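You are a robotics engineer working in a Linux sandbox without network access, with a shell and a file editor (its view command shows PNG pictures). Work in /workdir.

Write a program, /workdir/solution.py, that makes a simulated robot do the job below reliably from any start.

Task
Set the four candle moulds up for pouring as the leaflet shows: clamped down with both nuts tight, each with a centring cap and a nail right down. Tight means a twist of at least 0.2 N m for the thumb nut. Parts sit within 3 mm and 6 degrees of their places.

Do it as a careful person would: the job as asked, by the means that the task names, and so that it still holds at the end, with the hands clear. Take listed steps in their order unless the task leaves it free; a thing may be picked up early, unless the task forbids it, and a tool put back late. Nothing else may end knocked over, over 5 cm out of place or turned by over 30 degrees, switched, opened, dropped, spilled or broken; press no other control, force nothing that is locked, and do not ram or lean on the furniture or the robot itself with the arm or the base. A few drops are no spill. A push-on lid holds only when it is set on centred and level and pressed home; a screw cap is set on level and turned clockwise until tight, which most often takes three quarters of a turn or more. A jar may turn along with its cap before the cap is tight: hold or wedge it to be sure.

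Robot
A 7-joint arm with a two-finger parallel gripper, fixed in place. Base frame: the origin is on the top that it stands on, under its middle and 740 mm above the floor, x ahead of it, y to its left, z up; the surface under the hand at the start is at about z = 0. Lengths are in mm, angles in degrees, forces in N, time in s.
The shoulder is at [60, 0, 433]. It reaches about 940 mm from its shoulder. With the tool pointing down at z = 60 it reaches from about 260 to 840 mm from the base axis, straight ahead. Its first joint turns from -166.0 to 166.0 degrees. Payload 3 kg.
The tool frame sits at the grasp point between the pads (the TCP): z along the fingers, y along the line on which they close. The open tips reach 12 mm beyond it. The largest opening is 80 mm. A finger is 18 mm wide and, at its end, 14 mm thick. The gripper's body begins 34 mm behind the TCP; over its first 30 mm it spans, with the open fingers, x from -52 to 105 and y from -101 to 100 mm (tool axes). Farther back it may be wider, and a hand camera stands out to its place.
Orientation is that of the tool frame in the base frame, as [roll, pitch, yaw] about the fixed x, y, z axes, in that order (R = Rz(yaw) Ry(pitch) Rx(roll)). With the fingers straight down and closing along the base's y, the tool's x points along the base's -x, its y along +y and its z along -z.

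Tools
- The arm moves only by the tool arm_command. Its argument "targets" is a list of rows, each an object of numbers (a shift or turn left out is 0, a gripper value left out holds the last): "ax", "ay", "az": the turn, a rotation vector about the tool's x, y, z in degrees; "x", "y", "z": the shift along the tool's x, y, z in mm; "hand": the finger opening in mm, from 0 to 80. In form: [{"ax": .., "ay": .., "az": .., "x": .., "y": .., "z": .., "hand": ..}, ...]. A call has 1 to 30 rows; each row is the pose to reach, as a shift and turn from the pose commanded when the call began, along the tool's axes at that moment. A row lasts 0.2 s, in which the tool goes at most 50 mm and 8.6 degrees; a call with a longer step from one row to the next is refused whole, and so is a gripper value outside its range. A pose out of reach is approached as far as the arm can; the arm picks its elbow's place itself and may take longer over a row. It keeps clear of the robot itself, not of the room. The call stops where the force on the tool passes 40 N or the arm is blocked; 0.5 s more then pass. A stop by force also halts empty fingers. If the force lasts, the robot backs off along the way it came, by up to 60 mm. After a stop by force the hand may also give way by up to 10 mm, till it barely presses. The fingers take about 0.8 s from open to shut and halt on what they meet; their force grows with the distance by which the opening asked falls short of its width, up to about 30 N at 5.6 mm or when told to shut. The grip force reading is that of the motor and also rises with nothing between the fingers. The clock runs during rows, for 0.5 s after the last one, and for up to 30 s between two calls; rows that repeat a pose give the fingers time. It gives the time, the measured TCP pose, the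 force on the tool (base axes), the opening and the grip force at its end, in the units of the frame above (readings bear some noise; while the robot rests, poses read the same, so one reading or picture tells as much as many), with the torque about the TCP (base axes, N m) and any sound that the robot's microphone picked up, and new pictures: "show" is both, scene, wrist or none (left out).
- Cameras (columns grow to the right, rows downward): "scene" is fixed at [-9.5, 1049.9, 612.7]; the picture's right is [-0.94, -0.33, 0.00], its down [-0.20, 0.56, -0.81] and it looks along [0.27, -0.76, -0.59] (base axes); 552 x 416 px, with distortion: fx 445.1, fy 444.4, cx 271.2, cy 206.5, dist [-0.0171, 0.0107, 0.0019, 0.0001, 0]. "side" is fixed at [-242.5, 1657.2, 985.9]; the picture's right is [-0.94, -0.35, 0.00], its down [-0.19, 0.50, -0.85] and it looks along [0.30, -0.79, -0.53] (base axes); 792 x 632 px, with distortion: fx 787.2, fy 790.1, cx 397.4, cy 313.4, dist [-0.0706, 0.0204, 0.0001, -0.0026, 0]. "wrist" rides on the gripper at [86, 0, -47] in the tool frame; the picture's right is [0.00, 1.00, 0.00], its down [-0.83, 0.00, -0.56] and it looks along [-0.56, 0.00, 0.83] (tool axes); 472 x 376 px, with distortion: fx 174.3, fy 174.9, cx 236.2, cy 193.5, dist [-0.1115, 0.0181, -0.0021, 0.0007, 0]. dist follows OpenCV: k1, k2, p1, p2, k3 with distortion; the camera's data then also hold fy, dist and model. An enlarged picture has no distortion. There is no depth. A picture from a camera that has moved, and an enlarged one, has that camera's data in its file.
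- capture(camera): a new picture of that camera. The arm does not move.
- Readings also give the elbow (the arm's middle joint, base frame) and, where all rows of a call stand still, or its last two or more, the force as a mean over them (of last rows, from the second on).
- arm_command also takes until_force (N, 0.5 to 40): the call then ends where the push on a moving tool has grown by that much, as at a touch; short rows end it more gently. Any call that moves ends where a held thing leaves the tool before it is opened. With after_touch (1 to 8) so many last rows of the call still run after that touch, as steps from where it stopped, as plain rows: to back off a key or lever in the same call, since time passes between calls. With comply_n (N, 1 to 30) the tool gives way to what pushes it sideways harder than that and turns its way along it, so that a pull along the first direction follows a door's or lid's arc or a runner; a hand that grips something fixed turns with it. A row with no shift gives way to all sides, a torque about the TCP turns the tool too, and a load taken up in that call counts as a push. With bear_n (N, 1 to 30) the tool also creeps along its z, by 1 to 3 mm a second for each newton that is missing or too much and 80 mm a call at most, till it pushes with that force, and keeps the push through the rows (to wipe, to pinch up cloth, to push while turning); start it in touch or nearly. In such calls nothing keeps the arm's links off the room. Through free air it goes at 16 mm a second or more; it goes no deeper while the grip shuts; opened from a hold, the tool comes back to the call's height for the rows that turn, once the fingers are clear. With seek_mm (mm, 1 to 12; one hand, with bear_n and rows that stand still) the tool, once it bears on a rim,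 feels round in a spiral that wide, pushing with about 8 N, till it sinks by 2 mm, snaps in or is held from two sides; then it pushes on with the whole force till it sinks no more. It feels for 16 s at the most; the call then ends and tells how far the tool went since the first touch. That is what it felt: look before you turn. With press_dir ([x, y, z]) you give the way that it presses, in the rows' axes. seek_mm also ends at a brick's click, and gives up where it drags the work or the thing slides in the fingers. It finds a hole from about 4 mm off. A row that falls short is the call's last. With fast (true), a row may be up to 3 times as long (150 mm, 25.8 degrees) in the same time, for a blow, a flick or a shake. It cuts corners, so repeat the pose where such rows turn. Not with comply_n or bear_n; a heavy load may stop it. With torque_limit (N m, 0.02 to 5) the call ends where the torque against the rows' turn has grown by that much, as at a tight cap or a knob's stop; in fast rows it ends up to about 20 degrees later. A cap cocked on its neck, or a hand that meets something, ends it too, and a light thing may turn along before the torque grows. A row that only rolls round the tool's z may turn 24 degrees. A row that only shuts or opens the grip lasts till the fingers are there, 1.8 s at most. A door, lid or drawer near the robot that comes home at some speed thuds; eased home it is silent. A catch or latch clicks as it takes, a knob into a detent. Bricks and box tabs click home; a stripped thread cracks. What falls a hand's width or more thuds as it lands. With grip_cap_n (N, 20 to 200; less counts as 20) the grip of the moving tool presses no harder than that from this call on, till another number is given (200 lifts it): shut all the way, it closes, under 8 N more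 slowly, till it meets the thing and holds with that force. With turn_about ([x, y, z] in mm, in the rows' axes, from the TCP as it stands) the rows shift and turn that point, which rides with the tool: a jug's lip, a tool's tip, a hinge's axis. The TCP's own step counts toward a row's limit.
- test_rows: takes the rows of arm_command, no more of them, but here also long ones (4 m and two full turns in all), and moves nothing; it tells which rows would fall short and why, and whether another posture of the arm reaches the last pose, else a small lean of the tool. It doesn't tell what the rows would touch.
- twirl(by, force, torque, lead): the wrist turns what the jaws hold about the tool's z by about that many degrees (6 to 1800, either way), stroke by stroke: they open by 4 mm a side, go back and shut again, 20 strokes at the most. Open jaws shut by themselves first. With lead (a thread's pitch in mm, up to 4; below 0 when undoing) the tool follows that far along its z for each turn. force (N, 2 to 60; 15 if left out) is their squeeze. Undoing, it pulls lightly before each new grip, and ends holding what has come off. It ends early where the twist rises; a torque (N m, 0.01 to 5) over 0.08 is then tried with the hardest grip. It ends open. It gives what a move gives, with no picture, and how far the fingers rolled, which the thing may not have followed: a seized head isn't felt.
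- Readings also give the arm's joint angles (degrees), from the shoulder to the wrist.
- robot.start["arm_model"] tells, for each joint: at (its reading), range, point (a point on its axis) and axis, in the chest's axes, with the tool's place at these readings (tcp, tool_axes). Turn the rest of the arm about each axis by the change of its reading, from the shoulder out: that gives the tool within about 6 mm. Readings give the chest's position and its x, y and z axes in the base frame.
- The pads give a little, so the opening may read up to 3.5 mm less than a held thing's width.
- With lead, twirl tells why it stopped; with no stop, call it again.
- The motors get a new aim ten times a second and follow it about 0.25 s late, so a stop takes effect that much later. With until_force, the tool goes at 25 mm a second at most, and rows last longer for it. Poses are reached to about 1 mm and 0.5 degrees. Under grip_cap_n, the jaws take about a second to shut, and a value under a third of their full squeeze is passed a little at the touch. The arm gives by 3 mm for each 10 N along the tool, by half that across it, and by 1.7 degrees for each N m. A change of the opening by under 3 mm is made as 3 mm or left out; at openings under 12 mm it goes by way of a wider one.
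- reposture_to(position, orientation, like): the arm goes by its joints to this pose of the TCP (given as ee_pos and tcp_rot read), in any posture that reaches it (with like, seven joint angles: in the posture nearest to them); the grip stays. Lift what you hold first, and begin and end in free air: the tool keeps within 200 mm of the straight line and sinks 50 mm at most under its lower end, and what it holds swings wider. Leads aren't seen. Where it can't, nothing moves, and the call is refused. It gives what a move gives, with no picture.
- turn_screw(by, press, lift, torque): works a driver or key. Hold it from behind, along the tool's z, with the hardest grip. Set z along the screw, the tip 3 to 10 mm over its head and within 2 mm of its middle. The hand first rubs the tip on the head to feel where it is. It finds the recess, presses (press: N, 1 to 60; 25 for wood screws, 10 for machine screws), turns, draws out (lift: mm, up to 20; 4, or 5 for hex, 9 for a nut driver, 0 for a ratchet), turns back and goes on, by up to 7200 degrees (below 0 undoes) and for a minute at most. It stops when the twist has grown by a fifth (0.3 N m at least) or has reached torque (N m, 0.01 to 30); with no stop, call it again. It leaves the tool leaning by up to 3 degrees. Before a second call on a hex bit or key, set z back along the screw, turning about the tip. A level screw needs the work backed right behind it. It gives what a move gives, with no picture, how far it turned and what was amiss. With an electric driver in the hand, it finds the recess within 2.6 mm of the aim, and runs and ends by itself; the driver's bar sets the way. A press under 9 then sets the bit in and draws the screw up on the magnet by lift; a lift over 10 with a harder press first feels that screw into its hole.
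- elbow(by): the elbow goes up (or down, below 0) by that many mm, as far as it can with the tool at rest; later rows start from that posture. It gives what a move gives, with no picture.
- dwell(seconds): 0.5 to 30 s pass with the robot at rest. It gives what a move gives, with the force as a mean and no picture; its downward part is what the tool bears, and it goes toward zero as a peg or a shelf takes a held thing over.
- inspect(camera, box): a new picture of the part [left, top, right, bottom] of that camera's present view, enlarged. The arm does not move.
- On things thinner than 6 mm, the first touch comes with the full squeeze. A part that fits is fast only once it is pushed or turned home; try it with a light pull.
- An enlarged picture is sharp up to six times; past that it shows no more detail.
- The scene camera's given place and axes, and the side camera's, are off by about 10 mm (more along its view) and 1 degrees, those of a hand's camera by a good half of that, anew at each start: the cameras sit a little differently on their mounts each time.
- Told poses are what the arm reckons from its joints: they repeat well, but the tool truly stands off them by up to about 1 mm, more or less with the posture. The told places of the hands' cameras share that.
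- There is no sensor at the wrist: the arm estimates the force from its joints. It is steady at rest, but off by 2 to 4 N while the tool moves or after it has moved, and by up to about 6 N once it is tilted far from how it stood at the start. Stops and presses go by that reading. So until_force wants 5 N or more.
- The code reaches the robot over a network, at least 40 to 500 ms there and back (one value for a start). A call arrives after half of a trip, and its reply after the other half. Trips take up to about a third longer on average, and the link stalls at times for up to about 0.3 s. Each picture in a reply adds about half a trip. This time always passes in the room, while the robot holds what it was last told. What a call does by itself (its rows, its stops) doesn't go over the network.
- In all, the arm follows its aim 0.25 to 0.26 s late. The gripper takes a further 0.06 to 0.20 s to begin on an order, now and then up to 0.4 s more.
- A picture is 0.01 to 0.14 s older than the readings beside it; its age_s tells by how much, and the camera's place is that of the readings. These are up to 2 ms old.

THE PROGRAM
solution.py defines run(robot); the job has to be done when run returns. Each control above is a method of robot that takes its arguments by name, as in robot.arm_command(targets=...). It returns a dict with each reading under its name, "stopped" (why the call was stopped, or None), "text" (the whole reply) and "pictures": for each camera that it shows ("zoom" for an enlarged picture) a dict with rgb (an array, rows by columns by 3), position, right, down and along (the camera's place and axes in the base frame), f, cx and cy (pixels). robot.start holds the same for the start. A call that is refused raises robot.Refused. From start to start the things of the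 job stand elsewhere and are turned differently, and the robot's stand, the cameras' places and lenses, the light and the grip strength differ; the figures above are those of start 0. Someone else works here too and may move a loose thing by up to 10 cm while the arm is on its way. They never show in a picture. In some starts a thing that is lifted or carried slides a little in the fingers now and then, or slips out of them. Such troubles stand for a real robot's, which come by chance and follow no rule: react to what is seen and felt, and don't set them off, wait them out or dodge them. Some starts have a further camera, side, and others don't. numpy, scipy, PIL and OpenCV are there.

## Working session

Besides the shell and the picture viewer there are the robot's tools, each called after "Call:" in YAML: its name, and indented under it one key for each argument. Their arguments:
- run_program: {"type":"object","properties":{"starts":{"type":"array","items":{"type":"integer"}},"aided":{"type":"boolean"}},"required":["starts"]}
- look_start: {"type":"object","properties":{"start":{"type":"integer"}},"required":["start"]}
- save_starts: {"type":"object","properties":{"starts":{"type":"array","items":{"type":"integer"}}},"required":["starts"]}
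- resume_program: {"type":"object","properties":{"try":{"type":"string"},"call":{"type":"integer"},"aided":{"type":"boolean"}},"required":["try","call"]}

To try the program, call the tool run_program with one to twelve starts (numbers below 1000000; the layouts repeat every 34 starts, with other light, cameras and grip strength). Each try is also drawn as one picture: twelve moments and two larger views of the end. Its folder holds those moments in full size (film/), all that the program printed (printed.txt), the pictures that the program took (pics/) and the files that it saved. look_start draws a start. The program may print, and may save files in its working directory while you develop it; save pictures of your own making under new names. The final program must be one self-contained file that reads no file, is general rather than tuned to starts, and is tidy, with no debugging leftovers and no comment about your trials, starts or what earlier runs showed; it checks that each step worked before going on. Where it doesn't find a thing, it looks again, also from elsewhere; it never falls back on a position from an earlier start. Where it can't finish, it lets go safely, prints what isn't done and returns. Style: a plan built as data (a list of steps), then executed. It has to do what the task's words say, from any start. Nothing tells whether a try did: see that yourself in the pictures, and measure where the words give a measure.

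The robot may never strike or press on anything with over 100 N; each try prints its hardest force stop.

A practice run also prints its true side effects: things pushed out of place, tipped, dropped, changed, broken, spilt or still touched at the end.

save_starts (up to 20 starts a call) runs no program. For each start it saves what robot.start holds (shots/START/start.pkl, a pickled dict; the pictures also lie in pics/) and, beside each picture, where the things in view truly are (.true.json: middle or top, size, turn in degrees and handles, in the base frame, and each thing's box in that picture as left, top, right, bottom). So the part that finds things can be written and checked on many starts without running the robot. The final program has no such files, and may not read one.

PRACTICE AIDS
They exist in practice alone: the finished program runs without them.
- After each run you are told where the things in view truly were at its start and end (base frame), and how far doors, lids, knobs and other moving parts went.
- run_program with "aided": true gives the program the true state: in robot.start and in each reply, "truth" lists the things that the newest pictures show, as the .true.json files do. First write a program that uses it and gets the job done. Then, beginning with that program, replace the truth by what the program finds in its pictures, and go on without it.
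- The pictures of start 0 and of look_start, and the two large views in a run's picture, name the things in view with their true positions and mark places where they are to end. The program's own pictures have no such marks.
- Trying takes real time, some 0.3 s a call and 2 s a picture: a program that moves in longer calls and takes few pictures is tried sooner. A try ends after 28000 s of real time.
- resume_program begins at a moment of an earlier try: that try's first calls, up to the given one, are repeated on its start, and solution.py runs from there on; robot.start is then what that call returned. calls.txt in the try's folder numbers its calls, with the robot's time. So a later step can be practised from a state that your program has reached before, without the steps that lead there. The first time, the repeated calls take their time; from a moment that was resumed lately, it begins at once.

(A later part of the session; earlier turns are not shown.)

```bash
cd /workdir && wc -l src/* dev/*.py && cat src/s0_head.py src/s1_geometry.py src/s2_shapes.py
```

```text
    26 src/s0_head.py
   253 src/s1_geometry.py
    88 src/s2_shapes.py
   297 src/s3_vision.py
   106 src/s4_kinematics.py
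   230 src/s5_planning.py
   127 src/s6_arm.py
   278 src/s7_bench.py
   381 src/s8_job.py
    42 dev/base.py
     6 dev/build.py
    78 dev/dbg.py
    30 dev/drop.py
     4 dev/ed.py
    19 dev/exp1.py
    24 dev/kin0.py
  1802 dev/lib.py
    10 dev/m1.py
    51 dev/m2.py
    38 dev/m3.py
    11 dev/m4.py
    39 dev/mine.py
    51 dev/mock.py
    27 dev/off.py
    29 dev/rep.py
    18 dev/res.py
    10 dev/resume.py
    14 dev/sheet.py
    12 dev/stats.py
    35 dev/t2.py
    24 dev/t3.py
    20 dev/t4.py
    10 dev/t5.py
    16 dev/t6.py
    11 dev/t7.py
    15 dev/t8.py
    17 dev/t_anchor.py
    10 dev/t_leaf.py
   112 dev/vis0.py
    78 dev/x1.py
    87 dev/x2.py
    80 dev/x3.py
    79 dev/x4.py
    43 dev/x5.py
    17 dev/x6.py
     9 dev/y1.py
    10 dev/y2.py
    13 dev/y3.py
    11 dev/y4.py
     7 dev/y5.py
    14 dev/y6.py
    17 dev/y7.py
    18 dev/y8.py
    14 dev/z1.py
    20 dev/z2.py
     9 dev/z3.py
    30 dev/z4.py
     7 dev/z5.py
    32 dev/z6.py
  4966 total
"""Sets four candle moulds up for pouring, in the order that the leaflet shows.

The parts are found by fitting their edges to the wrist camera's pictures. Each is gripped in a way
that the arm can reach and that clears the things around, measured again in the hand, lowered by
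touch and checked. Lengths are in mm, angles in degrees, forces in N.
"""
import heapq
from contextlib import suppress
from copy import copy
from functools import cached_property
from typing import NamedTuple

import cv2
import numpy as np
from numpy.linalg import inv, norm
from scipy.optimize import least_squares
from scipy.spatial import cKDTree
from scipy.spatial.transform import Rotation


class Setback(Exception):
    """An attempt failed in a way that a fresh look and another try may mend."""


class NoWay(Setback):
    """The arm can't make a move; it hasn't begun it."""
# ---------------------------------------------------------------------------------------- geometry

UP = np.array([0.0, 0.0, 1.0])


def pose(rotation, position):
    T = np.eye(4)
    T[:3, :3], T[:3, 3] = rotation, position
    return T


def motion(v):
    """The transform (or a stack of them) for a shift and a rotation vector, six numbers in all."""
    v = np.asarray(v, float)
    T = np.tile(np.eye(4), v.shape[:-1] + (1, 1))
    T[..., :3, :3] = Rotation.from_rotvec(v[..., 3:], degrees=True).as_matrix()
    T[..., :3, 3] = v[..., :3]
    return T


def motion_of(T):
    return np.r_[T[:3, 3], Rotation.from_matrix(T[:3, :3]).as_rotvec(degrees=True)]


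def at(x=0.0, y=0.0, z=0.0, yaw=0.0):
    return motion([x, y, z, 0, 0, yaw])


def pitched(angle):
    return motion([0, 0, 0, 0, angle, 0])


def raised(T, by):
    return at(z=by) @ T


def apply(T, points):
    return np.asarray(points, float) @ T[:3, :3].T + T[:3, 3]


def unit(v):
    return v / np.maximum(norm(v, axis=-1, keepdims=True), 1e-12)


def wrapped(angle, period=360):
    return (angle + period / 2) % period - period / 2


def heading(v):
    return np.degrees(np.arctan2(v[1], v[0]))


def yaw_of(T):
    return heading(T[:3, 0])


def tilt_of(T):
    return np.degrees(np.arccos(np.clip(T[2, 2], -1, 1)))


def flattened(T, z=0):
    return at(*T[:2, 3], z, yaw_of(T))


def grid(*axes):
    return np.stack(np.meshgrid(*axes, indexing="ij"), -1).reshape(-1, len(axes)).astype(float)


def spread(half, step):
    """Evenly spaced values from -half to half, zero among them, at most a step apart."""
    return np.linspace(-half, half, 2 * int(np.ceil(half / step)) + 1)


class Prism:
    """An upright cylinder (size: radius) or block (size: half sides) with holes (x, y, radius)."""

    def __init__(self, z0, z1, size, centre=(0, 0), holes=()):
        self.z0, self.z1, self.size, self.holes = z0, z1, size, list(holes)
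        self.centre = np.array(centre, float)
        self.round = np.isscalar(size)

    def distance(self, points):
        x, y, z = points.T
        dx, dy = x - self.centre[0], y - self.centre[1]
        if self.round:
            d = np.hypot(dx, dy) - self.size
        else:
            d = np.maximum(abs(dx) - self.size[0], abs(dy) - self.size[1])
        for hx, hy, radius in self.holes:
            d = np.maximum(d, radius - np.hypot(x - hx, y - hy))
        return np.maximum(d, np.maximum(self.z0 - z, z - self.z1))

    def crossed(self, points, rays, length):
        """How much material lies on each of these rays."""
        def slab(k, low, high):
            a, b = (low - points[:, k]) / rays[:, k], (high - points[:, k]) / rays[:, k]
            return np.minimum(a, b), np.maximum(a, b)

        def disc(centre, radius):
            q = points[:, :2] - centre
            a, b = (rays[:, :2] ** 2).sum(1), (q * rays[:, :2]).sum(1)
            root = np.sqrt(np.maximum(b * b - a * ((q * q).sum(1) - radius ** 2), 0))
            return (-b - root) / a, (-b + root) / a

        if self.round:
            spans = [disc(self.centre, self.size)]
        else:
            spans = [slab(k, c - h, c + h) for k, (c, h) in enumerate(zip(self.centre, self.size))]
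        enter, leave = 0, length
        for a, b in spans + [slab(2, self.z0, self.z1)]:
            enter, leave = np.maximum(enter, a), np.minimum(leave, b)
        inside = np.maximum(leave - enter, 0)
        for x, y, radius in self.holes if inside.any() else ():
            a, b = disc((x, y), radius)
            inside -= np.maximum(np.minimum(leave, b) - np.maximum(enter, a), 0)
        return inside

    def outline(self, step, least=16):
        """Points and directions along the edges of the cross-section."""
        points, tangents = [], []
        for x, y, radius in self.holes + ([(*self.centre, self.size)] if self.round else []):
            n = max(least, int(2 * np.pi * radius / step))
            a = (np.arange(n) + 0.5) * 2 * np.pi / n
            points.append(np.c_[x + radius * np.cos(a), y + radius * np.sin(a)])
            tangents.append(np.c_[-np.sin(a), np.cos(a)])
        if not self.round:
            corners = self.centre + np.array([[1, 1], [-1, 1], [-1, -1], [1, -1]]) * self.size
            for a, b in zip(corners, np.roll(corners, -1, 0)):
                n = max(2, int(norm(b - a) / step))
                points.append(a + np.outer((np.arange(n) + 0.5) / n, b - a))
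                tangents.append(np.tile(unit(b - a), (n, 1)))
        return np.vstack(points), np.vstack(tangents)

    def skin(self, step):
        """Points all over the sides and the top."""
        rim = self.outline(step, least=6)[0]
        levels = np.linspace(self.z0, self.z1, int((self.z1 - self.z0) / (2 * step)) + 2)
        hx, hy = np.broadcast_to(self.size, 2)
        top = grid(self.centre[0] + spread(hx, 2 * step), self.centre[1] + spread(hy, 2 * step),
                   [self.z1])
        sides = [np.c_[rim, np.full(len(rim), z)] for z in levels]
        return np.vstack(sides + [top[self.distance(top) < 0.01]])


class Shape:
    """A solid made of prisms, with points a step apart along its sharp outer edges."""

    def __init__(self, step, *prisms):
        self.step, self.prisms = step, prisms
        points, tangents = [], []
        for prism in prisms:
            rim, along = prism.outline(step)
            for z in (prism.z0, prism.z1):
                points.append(np.c_[rim, np.full(len(rim), z)])
                tangents.append(np.c_[along, np.zeros(len(rim))])
        points, tangents = np.vstack(points), np.vstack(tangents)
        across = np.cross(tangents, UP)
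        filled = sum(self.distance(points + 0.05 * (a * across + b * UP)) < 0
                     for a in (-1, 1) for b in (-1, 1))
        self.points, self.tangents = points[filled == 1], tangents[filled == 1]
        self.skin = np.vstack([prism.skin(max(step, 4)) for prism in prisms])
        self.middle = UP * (self.skin[:, 2].min() + self.skin[:, 2].max()) / 2
        self.radius = norm(self.skin - self.middle, axis=1).max()

    def distance(self, points):
        return np.min([prism.distance(points) for prism in self.prisms], 0)

    def resting(self, turn):
        """The pose in which, turned so, it stands on z = 0 with its middle over the origin."""
        x, y, _ = apply(turn, self.middle)
        return at(-x, -y, -apply(turn, self.skin)[:, 2].min()) @ turn

    def hides(self, points, eye):
        length = norm(eye - points, axis=1)
        rays = unit(eye - points + 1e-6)
        hidden = norm(np.cross(self.middle - points, rays), axis=1) < self.radius + 1
        if hidden.any():
            near = points[hidden], rays[hidden], length[hidden]
            hidden[hidden] = sum(prism.crossed(*near) for prism in self.prisms) > 0.2
        return hidden

    def edges(self, eye):
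        """The sharp edges, and the outlines that the round sides have from this eye."""
        points, tangents = [self.points], [self.tangents]
        for prism in self.prisms:
            to_eye = eye[:2] - prism.centre
            n = int((prism.z1 - prism.z0) / self.step)
            if prism.round and n and norm(to_eye) > 1.1 * prism.size:
                levels = prism.z0 + (np.arange(n) + 0.5) / n * (prism.z1 - prism.z0)
                for side in (-1, 1):
                    a = np.radians(heading(to_eye)) + side * np.arccos(prism.size / norm(to_eye))
                    foot = prism.centre + prism.size * np.array([np.cos(a), np.sin(a)])
                    points.append(np.c_[np.tile(foot, (n, 1)), levels])
                    tangents.append(np.tile(UP, (n, 1)))
        return np.vstack(points), np.vstack(tangents)


class Body:
    """A shape at a pose in the base frame."""

    def __init__(self, shape, T):
        self.shape, self.T = shape, T

    @property
    def middle(self):
        return apply(self.T, self.shape.middle)

    @property
    def skin(self):
        return apply(self.T, self.shape.skin)

    def moved(self, change):
        return Body(self.shape, change @ self.T)

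    def distance(self, points):
        return self.shape.distance(apply(inv(self.T), points))

    def overlaps(self, other):
        if self.shape is other.shape and norm(self.middle - other.middle) < self.shape.radius / 2:
            return True
        return other.distance(np.vstack([self.skin, (self.skin + self.middle) / 2])).min() < -2


def around(bodies, margin):
    """Points that enclose these bodies with a margin."""
    points = np.vstack([body.skin[::5] for body in bodies])
    return (points[:, None] + margin * np.vstack([np.eye(3), -np.eye(3)])).reshape(-1, 3)


def clearance(bodies, points):
    """How far each point is from these bodies and from the bench."""
    return np.min([body.distance(points) for body in bodies] + [points[:, 2]], 0)


def square(centre, half, step, levels=(0,)):
    return grid(centre[0] + spread(half, step), centre[1] + spread(half, step), levels)


def footings(bodies, centre, half, step):
    """Spots in a square round the centre where a thing may lie: on the bench or on a flat body."""
    levels = {round(body.T[2, 3] + prism.z1) for body in bodies if tilt_of(body.T) < 3
              for prism in body.shape.prisms if not prism.round and min(prism.size) > 20}
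    spots = square(centre, half, step, [0, *levels])
    return spots[(clearance(bodies, spots - UP) < 0) & (clearance(bodies, spots + 2 * UP) > 0)]


def perches(bodies, centre, half, step, reach):
    """Spots in a square round the centre where a thing may have come to rest on these bodies."""
    cloud, spots = np.vstack([body.skin for body in bodies]), square(centre, half, step)
    for level in (40, 75):
        tree = cKDTree(cloud[cloud[:, 2] > level - 10, :2])
        spots[tree.query(spots[:, :2], distance_upper_bound=reach)[0] < reach, 2] = level
    return spots[spots[:, 2] > 0]
# ------------------------------------------------------------------------------- the things' shapes

RECESSES = [(x, y) for x in (-37, 37) for y in (-37, 37)]
STUDS = [(-90, 0), (90, 0)]
SLEEVES = [(x, -46) for x in (-67.5, -22.5, 22.5, 67.5)]
BOARD_TOP = 9


def tube(z0, z1, radius, bore, centre=(0, 0)):
    return Prism(z0, z1, radius, centre, [(*centre, bore)])


def block(xs, ys, zs):
    return Prism(*zs, (np.ptp(xs) / 2, np.ptp(ys) / 2), (np.mean(xs), np.mean(ys)))


PLATE = Shape(4, Prism(0, 10, (110, 75)),
              Prism(10, 21, (110, 75), holes=[(*c, 26.75) for c in RECESSES]),
              *[Prism(21, 85, 3.8, c) for c in STUDS], *[Prism(85, 86, 3, c) for c in STUDS])
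MOULD = Shape(3, Prism(0, 1.4, 24.6), tube(1.4, 52, 26, 18.9), tube(52, 66.5, 22.5, 18.9),
              tube(66.5, 68, 21, 18.9))
CLAMP = Shape(4, Prism(0, 6, (105, 70), holes=[(*c, 23.5) for c in RECESSES]
                       + [(*c, 4.9) for c in STUDS]), Prism(6, 31, 8.9), Prism(31, 32, 7.7))
NUT = Shape(1.5, tube(0, 5, 8, 4.3), tube(5, 16, 13.3, 4.3))
CAP = Shape(2.5, tube(0, 7, 26, 23), tube(7, 11, 26, 20.5),
            Prism(7, 10.2, (21, 3.8), holes=[(0, 0, 4)]), tube(7, 20, 7.5, 2.2),
            tube(20, 23, 7.5, 5.2))
NAIL_HEAD = Shape(1, Prism(98.5, 100, 4.3))
NAIL = Shape(3, Prism(0, 98.5, 1.95), *NAIL_HEAD.prisms)
BOARD = Shape(6, Prism(0, BOARD_TOP, (115, 140)))
RACK = Shape(4, *BOARD.prisms, *[tube(BOARD_TOP, 39, 9, 2.6, c) for c in SLEEVES])
LEAFLET = Shape(8, Prism(0, 2, (210, 148)))
STAND = Shape(6, block((-200, 148), (-136, 216), (64, 100)))


def gripper(opening):
    """The fingers and the hand's body in the tool frame."""
    inner = opening / 2
    fingers = [block((-half, half), (side * (inner + a), side * (inner + b)), zs)
               for side in (-1, 1) for half, a, b, zs in
               ((9, 0, 14.5, (-6, 12)), (10.5, 5, 22, (-16, -6)), (10.5, 5, 26.5, (-34, -16)))]
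    return fingers + [block((-20, 20), (-101, 101), (-50, -34)),
                      block((-25, 25), (-102, 102), (-75, -50)),
                      block((-32, 32), (-104, 104), (-120, -75))]


HAND_FITTINGS = [block((-52, -20), (-21, 21), (-92, -47)), block((78, 108), (-17, 17), (-60, -43)),
                 block((78, 120), (-17, 17), (-88, -55)), block((25, 90), (-8, 8), (-112, -70))]
HAND = Shape(30, *gripper(50), *HAND_FITTINGS)


class Kind(NamedTuple):
    """A sort of part."""

    name: str
    shape: Shape
    number: int
    holds: list  # Where the pads may take it: height, width, and how much higher they may sit.
    entry: float  # How deep its seat guides it.
    tilts: tuple  # How it may lie when it has fallen over.
    keyed: bool = False  # Whether it has a long axis to be lined up.
    drops: tuple = (0,)  # How far above its seat it may be let go.
    slide: float = 0  # How far the fingers may draw it over the ground.
    side: float = 90  # The tilt from which, let go, it comes to rest on its side.
    leeway: tuple = (2.5, 2)  # How far beside and above its seat it may be seen once let go.

    def rests(self, tilts, step):
        """Its poses on the ground at these tilts, turned so that its rim goes round by steps."""
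        step = np.degrees(1.5 * step / self.shape.radius)
        return [at(yaw=yaw) @ self.shape.resting(pitched(tilt)) for tilt in tilts
                for yaw in np.arange(0, 360 if tilt % 180 else 180 if self.keyed else 1, step)]


CLAMPS = Kind("clamp plate", CLAMP, 1, [(19, 18, 4)], 24, (6, 15), keyed=True)
MOULDS = Kind("mould", MOULD, 4, [(62.5, 44.5, 3), (42, 51.5, 1)], 11, (90, 180, 12))
CAPS = Kind("cap", CAP, 4, [(21.5, 14.5, 4.5), (6, 51.5, 8)], 7, (15, 147, 180, 90),
            keyed=True, slide=26)
NUTS = Kind("nut", NUT, 2, [(12.5, 25, 6), (8, 25, 7)], 11, (14, 32, 50, 70, 90, 180),
            side=106, leeway=(3, 4))
NAILS = Kind("nail", NAIL, 4, [(86.5, 3.7, 1), (83, 3.7, 11)], 80, (89, 84, 75, 60, 45),
             drops=(6, 10, 14, 25, 40), leeway=(6, 16))
KINDS = [CLAMPS, MOULDS, CAPS, NAILS, NUTS]


class Part(Body):
    def __init__(self, kind, T):
        super().__init__(kind.shape, T)
        self.kind = kind
```

```bash
cd /workdir && cat src/s3_vision.py
```

```text
# ------------------------------------------------------------------------------------------ vision

DIRECTIONS = 16


class Camera:
    """A lens, and how far the camera truly sits off its told place."""

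    def __init__(self, picture):
        self.matrix = np.array([[picture["f"], 0, picture["cx"] - 0.5],
                                [0, picture.get("fy", picture["f"]), picture["cy"] - 0.5],
                                [0, 0, 1]])
        self.distortion = np.array(picture.get("dist", np.zeros(5)), float)
        self.size = np.array(picture["rgb"].shape[1::-1])
        self.error = np.eye(4)

    def box_round(self, points):
        """The part of the picture that holds these points, given in the camera's frame."""
        slopes = points[:, :2] / np.maximum(points[:, 2:], 1)
        slopes *= np.minimum(1, 2 / np.maximum(norm(slopes, axis=1, keepdims=True), 1e-9))
        pixels = cv2.projectPoints(np.c_[slopes, np.ones(len(slopes))], np.zeros(3), np.zeros(3),
                                   self.matrix, self.distortion)[0][:, 0]
        low, high = np.clip([pixels.min(0), pixels.max(0)], 0, self.size)
        size = np.maximum(high - low, self.size / 6)
        low = np.clip((low + high - size) / 2, 0, self.size - size)
        return [int(v) for v in np.r_[low, low + size]]


def told_pose(picture):
    axes = np.array([picture["right"], picture["down"], picture["along"]]).T
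    return pose(Rotation.from_matrix(axes).as_matrix(), picture["position"])


def visible_edges(group, eye, screens=(), most=None):
    """The points and directions of the group's edges that nothing hides from the eye."""
    points, tangents = [], []
    for body in group:
        p, t = body.shape.edges(apply(inv(body.T), eye))
        points.append(apply(body.T, p))
        tangents.append(t @ body.T[:3, :3].T)
    points, tangents = np.vstack(points), np.vstack(tangents)
    keep = np.arange(0, len(points), max(1, len(points) // most) if most else 1)
    for body in [*group, *screens]:
        local = inv(body.T)
        keep = keep[~body.shape.hides(apply(local, points[keep]), apply(local, eye))]
    return points[keep], tangents[keep]


def peaks(rated, places, apart, most):
    """The indices of the best rated places, no two of them nearer than apart."""
    rated, found = np.array(rated, float), []
    while len(found) < most and np.isfinite(rated).any():
        found.append(rated.argmax())
        rated[norm(places - places[found[-1]], axis=1) < apart] = -np.inf
    return found


def distances_to(masks):
    return np.array([np.minimum(cv2.distanceTransform(np.uint8(mask == 0), cv2.DIST_L2, 3), 999)
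                     for mask in masks])


class View:
    """A picture without distortion, with the bodies (the hand) that stood in front of the lens."""

    def __init__(self, picture, camera, screens=()):
        lens = Camera(picture)
        self.rgb = np.ascontiguousarray(picture["rgb"], np.uint8)
        if lens.distortion.any():
            self.rgb = cv2.undistort(self.rgb, lens.matrix, lens.distortion)
        self.matrix, self.size = lens.matrix, lens.size
        self.told, self.camera, self.screens = told_pose(picture), camera, list(screens)
        self.smooth = cv2.GaussianBlur(self.rgb.astype(np.float32), (0, 0), 0.8)

    @property
    def T(self):
        return self.told @ self.camera.error

    @property
    def eye(self):
        return self.T[:3, 3]

    @cached_property
    def edge_distance(self):
        """For each direction and pixel, how far the nearest edge of that direction is."""
        tones = 32 * np.sqrt(self.smooth + 30)
        gx, gy = (cv2.Scharr(tones, cv2.CV_32F, *order) for order in ((1, 0), (0, 1)))
        xx, xy, yy = (gx * gx).mean(2), (gx * gy).mean(2), (gy * gy).mean(2)
        across, strength = np.arctan2(2 * xy, xx - yy) / 2, np.sqrt(xx + yy)
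        least = max(50, 4 * np.percentile(strength, 25))
        edges = cv2.Canny((strength * np.cos(across)).astype(np.int16),
                          (strength * np.sin(across)).astype(np.int16), least, 1.6 * least,
                          L2gradient=True) > 0
        sector = (across / np.pi + 0.5) * DIRECTIONS
        return distances_to(edges & (abs(wrapped(sector - k, DIRECTIONS)) < 1.4)
                            for k in range(DIRECTIONS))

    def without(self, bodies):
        """This view less the edges that these bodies account for."""
        points, tangents = self.edges_of(bodies)
        strokes = np.int32(np.rint(self.project(points[:, None] + tangents[:, None] * [[-3], [3]])[0]))
        sectors, masks = self.sectors(points, tangents), np.uint8(self.edge_distance == 0)
        for k, mask in enumerate(masks):
            cv2.polylines(mask, list(strokes[abs(wrapped(sectors - k, DIRECTIONS)) < 3]), False, 0, 4)
        view = copy(self)
        view.edge_distance = distances_to(masks)
        return view

    def project(self, points):
        """Pixels of these points, and the pixels per mm there."""
        T = self.T
        q = (points - T[:3, 3]) @ (T[:3, :3] @ self.matrix.T)
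        depth = np.maximum(q[..., 2], 1e-3)
        return q[..., :2] / depth[..., None], self.matrix[0, 0] / depth

    def shows(self, pixels, margin=3):
        return ((pixels >= margin) & (pixels < self.size - 1 - margin)).all(-1)

    def slopes(self, points, tangents):
        return unit(self.project(points + 0.1 * tangents)[0] - self.project(points)[0])

    def edges_of(self, group, others=(), most=None):
        """The points and directions of the group's edges that can be seen in this view."""
        points, tangents = visible_edges(group, self.eye, [*self.screens, *others], most)
        shown = self.shows(self.project(points)[0])
        return points[shown], tangents[shown]

    def sectors(self, points, tangents):
        dx, dy = np.moveaxis(self.slopes(points, tangents), -1, 0)
        return np.rint(np.arctan2(dy, dx) / np.pi * DIRECTIONS).astype(int) % DIRECTIONS

    def agreement(self, points, tangents, slack):
        """For each point, from 0 to 1, whether an edge of its direction lies within slack mm."""
        pixels, scale = self.project(points)
        column, row = np.moveaxis(np.rint(np.clip(pixels, 0, self.size - 1)).astype(int), -1, 0)
        gap = self.edge_distance[self.sectors(points, tangents), row, column]
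        return np.maximum(1 - (gap / (1.8 + slack * scale)) ** 2, 0) * self.shows(pixels)

    def scan(self, group, rests, spots, step):
        """Ratings and poses that stand out when the group, in each rest, is put on each spot."""
        pixels, scale = self.project(spots)
        shown = self.shows(pixels)
        if not (shown.any() and rests):
            return []
        spots, slack = spots[shown], 1.5 + 0.7 * step * np.median(scale[shown])
        maps = np.maximum(1 - (self.edge_distance / np.float32(slack)) ** 2, 0)
        maps -= 0.7 * np.array([cv2.blur(layer, (int(10 * slack),) * 2) for layer in maps])
        maps[:, [0, -1]] = maps[:, :, [0, -1]] = 0
        to_pixels = self.T[:3, :3] @ self.matrix.T
        tiles = np.unique((spots - spots.min(0)) // (40 * step), axis=0, return_inverse=True)[1]
        found = []
        for tile in range(tiles.max() + 1):
            here = spots[tiles.ravel() == tile]
            middle, rated = here.mean(0), []
            shifts = np.float32((here - middle) @ to_pixels).T[:, None]
            for rest in rests:
                bodies = [body.moved(at(*middle) @ rest) for body in group]
                points, tangents = visible_edges(bodies, self.eye, most=140)
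                u, v, depth = np.float32((points - self.eye) @ to_pixels).T[..., None] + shifts
                column, row = (np.int32(np.clip(a / np.maximum(depth, 1) + 0.5, 0, int(n) - 1))
                               for a, n in zip((u, v), self.size))
                rated.append(maps[self.sectors(points, tangents)[:, None], row, column].mean(0))
            best, rated = np.argmax(rated, 0), np.max(rated, 0)
            places = np.c_[here / step, 4 * np.array(rests)[best, :3, 2]]
            found += [(rated[k], at(*here[k]) @ rests[best[k]]) for k in peaks(rated, places, 4, 8)]
        return found

    def snap(self, points, tangents, reach):
        """The picture's edges within reach mm of these: the points, pixels, normals and scales."""
        pixels, scale = self.project(points)
        normals = self.slopes(points, tangents)[:, ::-1] * [1, -1]
        reach = np.minimum(1.5 + reach * scale, 30)
        steps = spread(np.ceil(reach.max()) + 1, 0.5)
        lines = (pixels[:, None] + normals[:, None] * steps[:, None]).astype(np.float32)
        profile = cv2.remap(self.smooth, lines, None, cv2.INTER_CUBIC,
                            borderMode=cv2.BORDER_REPLICATE)
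        slope, steps = norm(profile[:, 2:] - profile[:, :-2], axis=2), steps[2:-2]
        a, b, c = slope[:, :-2], slope[:, 1:-1], slope[:, 2:]
        nearness = np.maximum(1 - (steps / (1.2 * reach[:, None])) ** 2, 0)
        merit = ((b >= a) & (b > c) & (b > 4)) * np.sqrt(b) * nearness
        best = np.arange(len(points)), merit.argmax(1)
        a, b, c, found = a[best], b[best], c[best], merit[best] > 0
        offset = steps[best[1]] + 0.25 * (a - c) / np.minimum(a - 2 * b + c, -1e-6)
        pixels = pixels + normals * offset[:, None]
        return points[found], pixels[found], normals[found], scale[found]


def ratings(views, group, changes, slack, others=(), most=None):
    """For each of these changes of the group's pose, the share of its edges that are seen there."""
    total, count = np.zeros(len(changes)), 0
    turns = changes[:, :3, :3].transpose(0, 2, 1)
    for view in views:
        points, tangents = view.edges_of(group, others, most)
        if len(points):
            moved = points @ turns + changes[:, None, :3, 3]
            total += view.agreement(moved, tangents @ turns, slack).sum(1)
            count += len(points)
    return total / (count + 6)


def support(views, group, others=()):
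    return ratings(views, group, np.eye(4)[None], 0.2, others)[0]


def refine(views, group, frame, play, reach, others=()):
    """The change of the group's pose that lays its edges on the pictures'.

    play tells how far it is likely to be off along and about the frame's axes; 0 holds it fixed.
    """
    play, x = np.asarray(play, float), np.zeros(6)
    reaches = np.geomspace(max(reach, 0.3), 0.3, 4 + int(reach))
    for reach in [*reaches, 0.25]:
        change = frame @ motion(x * play) @ inv(frame)
        origin, axes = (change @ frame)[:3, 3], frame[:3, :3]
        rows, misses = [np.zeros((0, 6))], [np.zeros(0)]
        for view in views:
            points, tangents = view.edges_of([body.moved(change) for body in group], others)
            if len(points):
                points, pixels, normals, scale = view.snap(points, tangents, reach)
                normals = normals / (0.4 + 0.35 * reach * scale[:, None])
                here = view.project(points)[0]
                shifts = [*axes.T, *(np.radians(np.cross(a, points - origin)) for a in axes.T)]
                rows.append(np.transpose([((view.project(points + 0.01 * s)[0] - here)
                                           * normals).sum(1) for s in shifts]) * 100 * play)
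                misses.append(((pixels - here) * normals).sum(1))
        rows, misses, step = np.vstack(rows), np.concatenate(misses), np.zeros(6)
        trust = 30 / max(len(misses), 30)
        for _ in range(6):
            weighted = rows.T * trust / (1 + (misses - rows @ step) ** 2)
            step = np.linalg.solve(weighted @ rows + np.eye(6), weighted @ misses - x)
        x += step
    return frame @ motion(x * play) @ inv(frame)


def locate(views, group, frame, spans, play, others=(), step=1.5, tries=3):
    """Searches within spans (along and about the frame's axes); gives the change and its support."""
    size = max(norm(body.middle - frame[:3, 3]) + 0.7 * body.shape.radius for body in group)
    steps = [step] * 3 + [np.degrees(step / size)] * 3
    offsets = grid(*[spread(span, s) for span, s in zip(spans, steps)])
    changes = frame @ motion(offsets) @ inv(frame)
    rated = ratings(views, group, changes, 0.7 * step, others, most=250)
    results = []
    for start in changes[peaks(rated, offsets / steps, 1.9, tries)]:
        moved = [body.moved(start) for body in group]
        change = refine(views, moved, start @ frame, play, step, others) @ start
        results.append((change, support(views, [body.moved(change) for body in group], others)))
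    return max(results, key=lambda result: result[1])


def sightings(views, group, rests, spots, step, others=(), most=8, rise=0):
    """The likeliest poses of the group in these rests near these spots, best supported first.

    rise tells how far above or below the spots it may be.
    """
    found = [(*hit, view.eye) for view in views for hit in view.scan(group, rests, spots, step)]
    if not found:
        return []
    rated, poses, eyes = map(np.array, zip(*found))
    middles = np.array([apply(T, group[0].shape.middle) for T in poses])
    turn = min(np.degrees(step / group[0].shape.radius), 8)
    results = []
    for k in peaks(rated, np.c_[middles / step, 4 * poses[:, :3, 2]], 3, most):
        slides = motion(np.outer(spread(rise, step), np.r_[unit(eyes[k] - middles[k]), 0, 0, 0]))
        shares = ratings(views, [body.moved(poses[k]) for body in group], slides, step, most=100)
        T = slides[shares.argmax()] @ poses[k]
        tip = turn * (1 < tilt_of(T) < 179)
        change, share = locate(views, [body.moved(T) for body in group],
                               slides[shares.argmax()] @ at(*middles[k]),
                               [step, step, step * (tip > 0), 0, 0, turn],
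                               [step, step, 1 + (rise + tip) / 2, tip, tip, turn], others, step / 2, 1)
        results.append((share, change @ T))
    return sorted(results, key=lambda result: -result[0])


def calibrate(camera, plate, sights, others):
    """Fits the camera's error and the plate's place together.

    sights are views of the plate from all sides, each with the pose at which it shows the plate.
    """
    for reach, loss in [(1.5, "linear"), *((r, "cauchy") for r in (4, 3, 2, 1.5, 1, 0.6, 0.4, 0.3))]:
        error, start, matches = camera.error, plate.T, []
        for view, T in sights:
            points, tangents = view.edges_of([Body(plate.shape, T)], others)
            if len(points):
                points, pixels, normals, scale = view.snap(points, tangents, reach)
                weights = normals / (0.3 + 0.3 * reach * scale[:, None])
                matches.append((view, apply(inv(T), points), pixels, weights))

        def misses(x):
            camera.error, plate.T = error @ motion(x[:6]), start @ at(x[6], x[7], 0, x[8])
            return np.concatenate(
                [((view.project(apply(plate.T, points))[0] - pixels) * weights).sum(1)
                 for view, points, pixels, weights in matches]
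                + [motion_of(camera.error) / [30, 30, 30, 3, 3, 3]] * 100)

        misses(least_squares(misses, np.zeros(9), loss=loss, max_nfev=12).x)
        sights = [(view, plate.T) for view, _ in sights]
```

```bash
cd /workdir && cat src/s7_bench.py
```

```text
# --------------------------------------------------------------------------------------- the bench

# Shares of a thing's edges that have to be seen where it is thought to be.
POSSIBLE, LIKELY, SURE, CERTAIN = 0.42, 0.5, 0.6, 0.68
ORIGIN = np.eye(4)


class Bench:
    """What is known of the things round the robot, and the looking that keeps it true."""

    def __init__(self, arm):
        self.arm = arm
        self.fixtures, self.boards, self.fences = [Body(STAND, ORIGIN)], [], []
        self.plate, self.fitted, self.loose = None, {}, []
        self.yard = None  # Spots on the bench, among the kit and just before it, to set parts down on.

    @property
    def assembly(self):
        return [self.plate, *self.fitted.values()] if self.plate else []

    def bodies(self, *without):
        return [body for body in self.fixtures + self.boards + self.assembly + self.loose
                if body not in without]

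    def space(self, *without):
        return Space(self.bodies(*without) + self.fences, self.arm.jams)

    def stock(self, kind):
        return [part for part in self.loose if part.kind is kind]

    def missing(self, kind):
        parts = [*self.loose, *self.fitted.values(), self.arm.load]
        return kind.number - sum(part.kind is kind for part in parts if part)

    def free_spots(self, part):
        """A few level spots with room for a part, far from tall things and in easy reach."""
        bodies, cloud = self.bodies(part), self.space(part).cloud
        spots = np.vstack([self.yard, self.yard + BOARD_TOP * UP])
        rim = Prism(0, 1, part.shape.radius + 8).skin(8) * [1, 1, 0]
        for size, height in ((1, -1), (1, 2), (1.5, 14)):
            gaps = clearance(bodies, (spots[:, None] + size * rim + height * UP).reshape(-1, 3))
            spots = spots[(height * gaps.reshape(-1, len(rim)) > 0).all(1)]
        room = cKDTree(cloud[abs(cloud[:, 2] - 80) < 45, :2]).query(spots[:, :2])[0]
        ease = np.minimum(room, 160) - abs(norm((spots - SHOULDER)[:, :2], axis=1) - 450) / 4
        return spots[peaks(ease, spots, 90, 4)]

    def travel(self, joints):
        if joints is None:
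            raise NoWay("the arm can't get there")
        self.arm.rise()
        for stage in self.space().route(self.arm.joints, joints, self.arm.opening, self.arm.load):
            self.arm.swing(stage)

    def stand_over(self, point, distance, side):
        """Brings the camera over a point; side 0 has it look from the robot's side."""
        self.arm.rise()
        if not self.arm.load:
            self.arm.set_opening(80)
        sight_line = self.arm.mount[:3, 3] + distance * pitched(-20)[:3, 2]
        side += heading(SHOULDER - point)
        options = [(abs(yaw) / 40 + abs(lean) / 20,
                    [at(*point, side + yaw) @ FINGERS_DOWN @ pitched(lean) @ at(*-sight_line)], None)
                   for yaw in spread(165, 15) for lean in (0, 15, -15, 30, -30)]
        self.travel(self.space().cheapest(options, self.arm.opening, self.arm.joints)[1])

    def tour(self, point, distance, sides):
        """Stops the camera over a point at each of these sides that the arm can get to."""
        for side in sides:
            with suppress(NoWay):
                self.stand_over(point, distance, side)
                yield

    def spot_plate(self):
        """Finds the cooling plate roughly, with whichever camera shows it."""
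        spots = square(SHOULDER, 850, 7)
        spots = spots[abs(norm((spots - SHOULDER)[:, :2], axis=1) - 500) < 350]
        rests = [at(yaw=yaw) for yaw in range(0, 180, 6)]
        for name in sorted(self.arm.cameras):
            found = sightings([self.arm.glance(name)], [Body(PLATE, ORIGIN)], rests, spots, 7,
                              most=3, rise=15)
            if found and found[0][0] > 0.58:
                self.plate = Body(PLATE, flattened(found[0][1]))
                return
        self.arm.lift(50)
        raise Setback("no camera shows the cooling plate")

    def riders(self, base):
        """The plate or a board, with all that is on it."""
        parts = [part for part in self.loose if base.distance([part.middle * [1, 1, 0] + UP]) < 0]
        return (self.assembly if base is self.plate else [base]) + parts

    def shift(self, base, T):
        change = flattened(T) @ inv(base.T)
        for body in self.riders(base):
            body.T = change @ body.T

    def trace(self, base, views, half, rise=0):
        """Where these views show the plate or a board, within half of where it was, if they do."""
        found = sightings(views, [body.moved(inv(base.T)) for body in self.riders(base)],
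                          [at(yaw=yaw_of(base.T) + yaw) for yaw in spread(60, 3)],
                          square(base.middle, half, 5), 5, self.fixtures, most=4, rise=rise)
        return [T for share, T in found[:1] if share > POSSIBLE]

    def circle(self):
        """Takes the camera round, high over the plate, and stops at three sides."""
        for side in (-110, 0, 110):
            yield from self.tour(apply(self.plate.T, (side / 2, 0, 0)), 400, [side])

    def review(self):
        """Finds the plate and the boards again, as someone may have moved them."""
        bases = [self.plate, *self.boards]
        views = [[self.arm.look(around([base], 100)) for base in bases] for _ in self.circle()]
        for base, its_views in zip(bases, zip(*views)):
            for T in self.trace(base, its_views, 130):
                self.shift(base, T)

    def find_boards(self, views):
        self.boards = []
        for shape, period in ((RACK, 360), (BOARD, 180)):
            rests = [at(yaw=yaw) for yaw in range(0, period, 4)]
            spots = square(self.plate.middle, 360, 6)
            spots = spots[self.fixtures[0].distance(spots + 80 * UP) > 60]
            found = [Body(shape, flattened(T)) for share, T in
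                     sightings(views, [Body(shape, ORIGIN)], rests, spots, 6, self.bodies())
                     if share > POSSIBLE]
            found = [board for board in found if not any(map(board.overlaps, self.bodies()))]
            if not found:
                raise Setback("a board of parts wasn't found")
            self.boards.append(found[0])

    def fence_off(self, views):
        """Keeps the arm off the leaflet, the walls and whatever lies beyond the boards."""
        rack = self.boards[0].T
        corners = apply(inv(rack), np.vstack([board.skin for board in self.boards]))
        (left, front, _), (right, back, _) = corners.min(0), corners.max(0)
        self.yard = apply(rack, grid(np.arange(left + 40, right, 20), np.arange(front - 90, back, 20), [0]))
        lean = motion([0, 0, 0, 62, 0, 0])
        slope = Shape(8, block((left, right), (0, 300), (-1, 0)))
        beyond = [block((left - 300, right + 230), (back + 210, back + 220), (0, 900)),
                  block((right + 220, right + 230), (front - 500, back + 220), (0, 900)),
                  block((right + 100, right + 220), (front - 60, back), (0, 100)),
                  block((left - 300, left - 110), (front, back), (0, 50))]
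        self.fences = [Body(slope, rack @ at(y=back + 25) @ lean), Body(Shape(10, *beyond), rack)]
        rests = [at(yaw=yaw_of(rack) + yaw) @ LEAFLET.resting(lean) for yaw in spread(21, 3)]
        spots = apply(rack, grid(np.arange(left, right, 8), back + np.arange(30, 160, 8), [0]))
        self.fences += [Body(LEAFLET, T) for share, T in
                        sightings(views, [Body(LEAFLET, ORIGIN)], rests, spots, 8, most=4)[:1]
                        if share > CERTAIN]

    def align(self, sights, least):
        """Fits the wrist camera to these sights of the plate, and checks that they then agree."""
        calibrate(self.arm.camera, self.plate, sights, self.fixtures)
        if support([view for view, _ in sights], [self.plate], self.fixtures) < least:
            self.arm.camera.error = ORIGIN
            raise Setback("the pictures of the cooling plate don't agree")

    def survey(self):
        """Finds the plate, the boards and the parts, and learns how the wrist camera sits."""
        arm, wide, close, tiles = self.arm, [], [], []
        self.plate, self.boards, self.fences, self.loose = None, [], [], []
        arm.lift(max(330 - arm.T[2, 3], 1))
        self.spot_plate()
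        for _ in self.circle():
            wide.append(arm.enlarge([0, 0, *arm.camera.size]))
            close.append(arm.look(around([self.plate], 50)))
        sights = [(view, T) for view in close for T in self.trace(self.plate, [view], 80, rise=10)]
        if len(sights) < 2:
            raise Setback("the cooling plate isn't where it seemed to be")
        self.align(sights, SURE)
        self.find_boards(wide)
        self.fence_off(wide)
        for _ in self.tour(self.plate.T[:3, 3], 215, (120, 0, -120)):
            close.append(arm.look(around([self.plate], 10)))
        for board, sides in zip(self.boards, ((-70, 70), (70, -70))):
            for _ in self.tour(board.T[:3, 3], 330, sides):
                close.append(arm.look(around([self.plate], 10)))
                tiles += arm.look_closely(around([board], 35))
        self.align([(view, self.plate.T) for view in close], CERTAIN)
        for board in self.boards:
            change, share = locate(tiles, [board], board.T, [12, 12, 0, 0, 0, 3], [3, 3, 0, 0, 0, 1],
                                   self.fixtures, step=3)
            if share < POSSIBLE:
                raise Setback("a board of parts isn't where it seemed to be")
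            board.T = change @ board.T
        spots = np.vstack([footings(self.bodies(), board.middle, 190, 3) for board in self.boards])
        for kind in KINDS:
            self.take_stock(kind, tiles, spots)

    def rating(self, part, views):
        """How well these views bear a part out. A nail mustn't be a stretch of some longer edge."""
        others = self.bodies(part)
        if part.skin[:, 2].min() < -4 or any(map(part.overlaps, others)):
            return 0
        share = support(views, [part], others)
        if part.kind is NAILS:
            slides = np.array([part.T @ at(z=by) @ inv(part.T) for by in (-50, 50)])
            head = ratings(views, [Body(NAIL_HEAD, part.T)], ORIGIN[None], 0.5, others + [part])[0]
            share = min(share, 0.45 + share - ratings(views, [part], slides, 0.2).max(), 0.1 + head)
        return share

    def candidates(self, kind, views, spots, step, tilts, guesses=()):
        """The parts that these views seem to show, each with its rating, likeliest first."""
        model, others = Body(kind.shape, ORIGIN), self.bodies()
        bare = [view.without(others) for view in views]
        poses = [T for _, T in sightings(bare, [model], kind.rests(tilts, step), spots, step, others,
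                                         12 + 4 * self.missing(kind), rise=21 * any(tilts))]
        parts = []
        for T in [*guesses, *poses[:8]]:
            change, _ = locate(views, [model.moved(T)], at(*model.moved(T).middle), [3, 3, 3, 0, 0, 0],
                               [2, 2, 2, 3, 3, 3 * kind.keyed], others, tries=1)
            parts.append(Part(kind, change @ T))
        shares = [self.rating(part, views) for part in parts]
        middles = np.array([part.middle for part in parts])
        return [(shares[k], parts[k]) for k in peaks(shares, middles, 0.7 * kind.shape.radius, 6)]

    def take_stock(self, kind, views, spots, guesses=()):
        """Searches these views for the missing parts of a kind: standing ones, then fallen ones."""
        standing = [0]
        if kind is NAILS:
            standing = []
            guesses = [*guesses, *(self.boards[0].T @ at(*sleeve, BOARD_TOP) for sleeve in SLEEVES)]
        for tilts, least in ((standing, SURE), ([0, *kind.tilts], POSSIBLE)):
            found = self.candidates(kind, views, spots, 3, tilts, guesses)
            for share, part in found[:self.missing(kind) + 2]:
                if share > least and not any(map(part.overlaps, self.loose)):
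                    self.loose += [part] if tilts is standing else self.examine(part)
                if not self.missing(kind):
                    return

    def examine(self, part):
        """Looks at a supposed part from near by; gives it, as it lies, in a list if it is there."""
        kind = part.kind
        views = [self.arm.look(around([part], 20))
                 for _ in self.tour(part.middle, 170 + kind.shape.radius, (-100, 0, 100))]
        step = max(1.5, kind.shape.radius / 25)
        spots = square(part.middle, 12, step, [part.skin[:, 2].min()])
        found = self.candidates(kind, views, spots, step, [0, *kind.tilts], [part.T])
        return [part for share, part in found[:1] if share > 0.58]

    def search(self, kind, guesses=()):
        """Looks for missing parts: where one was lost, over the whole kit, and then all round it."""
        places = [T[:3, 3] for T in (self.arm.clue, self.plate.T, *(b.T for b in self.boards))]
        places = [places[k] * [1, 1, 0] for k in peaks(-norm(places - places[0], axis=1),
                                                       np.array(places)[:, :2], 50, 4)]
        for distance, sides in ((330, (-70, 70)), (430, (0, 150))):
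            for centre in places:
                views = [view for _ in self.tour(centre, distance, sides)
                         for view in self.arm.look_closely(square(centre, distance / 2, 50))]
                area = self.bodies(*self.fixtures), centre, 0.6 * distance, 3
                spots = np.vstack([footings(*area), perches(*area, 0.7 * kind.shape.radius)])
                self.take_stock(kind, views, spots, guesses)
                if not self.missing(kind):
                    return

    def sight(self, part):
        """Corrects a loose part's pose from where the hand is; forgets it if it is gone."""
        last, tip = part.T, 5 if tilt_of(part.T) > 5 else 0.7
        turn = np.degrees(2 / part.shape.radius) * (part.kind.keyed or tip > 1)
        change, share = locate([self.arm.look(around([part], 12))], [part], at(*part.middle),
                               [6, 6, 0, 0, 0, turn], [3, 3, 0.3, tip, tip, turn], self.bodies(part))
        if share < LIKELY:
            self.review()
            if norm(motion_of(inv(last) @ part.T)) < 4:
                self.loose.remove(part)
                self.arm.clue = last
            raise Setback(f"the {part.kind.name} isn't where it was")
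        part.T = change @ part.T
        return change

    def sight_assembly(self, view, place):
        """Corrects the plate's pose from a view of a place on it; gives the change at that place."""
        change, share = locate([view], self.assembly, place, [4, 4, 0, 0, 0, 1],
                               [2, 2, 1, 0, 0, 0.4], self.bodies(*self.assembly))
        if share < POSSIBLE:
            self.review()
            raise Setback("the cooling plate isn't where it was")
        self.shift(self.plate, change @ self.plate.T)
        return change
```

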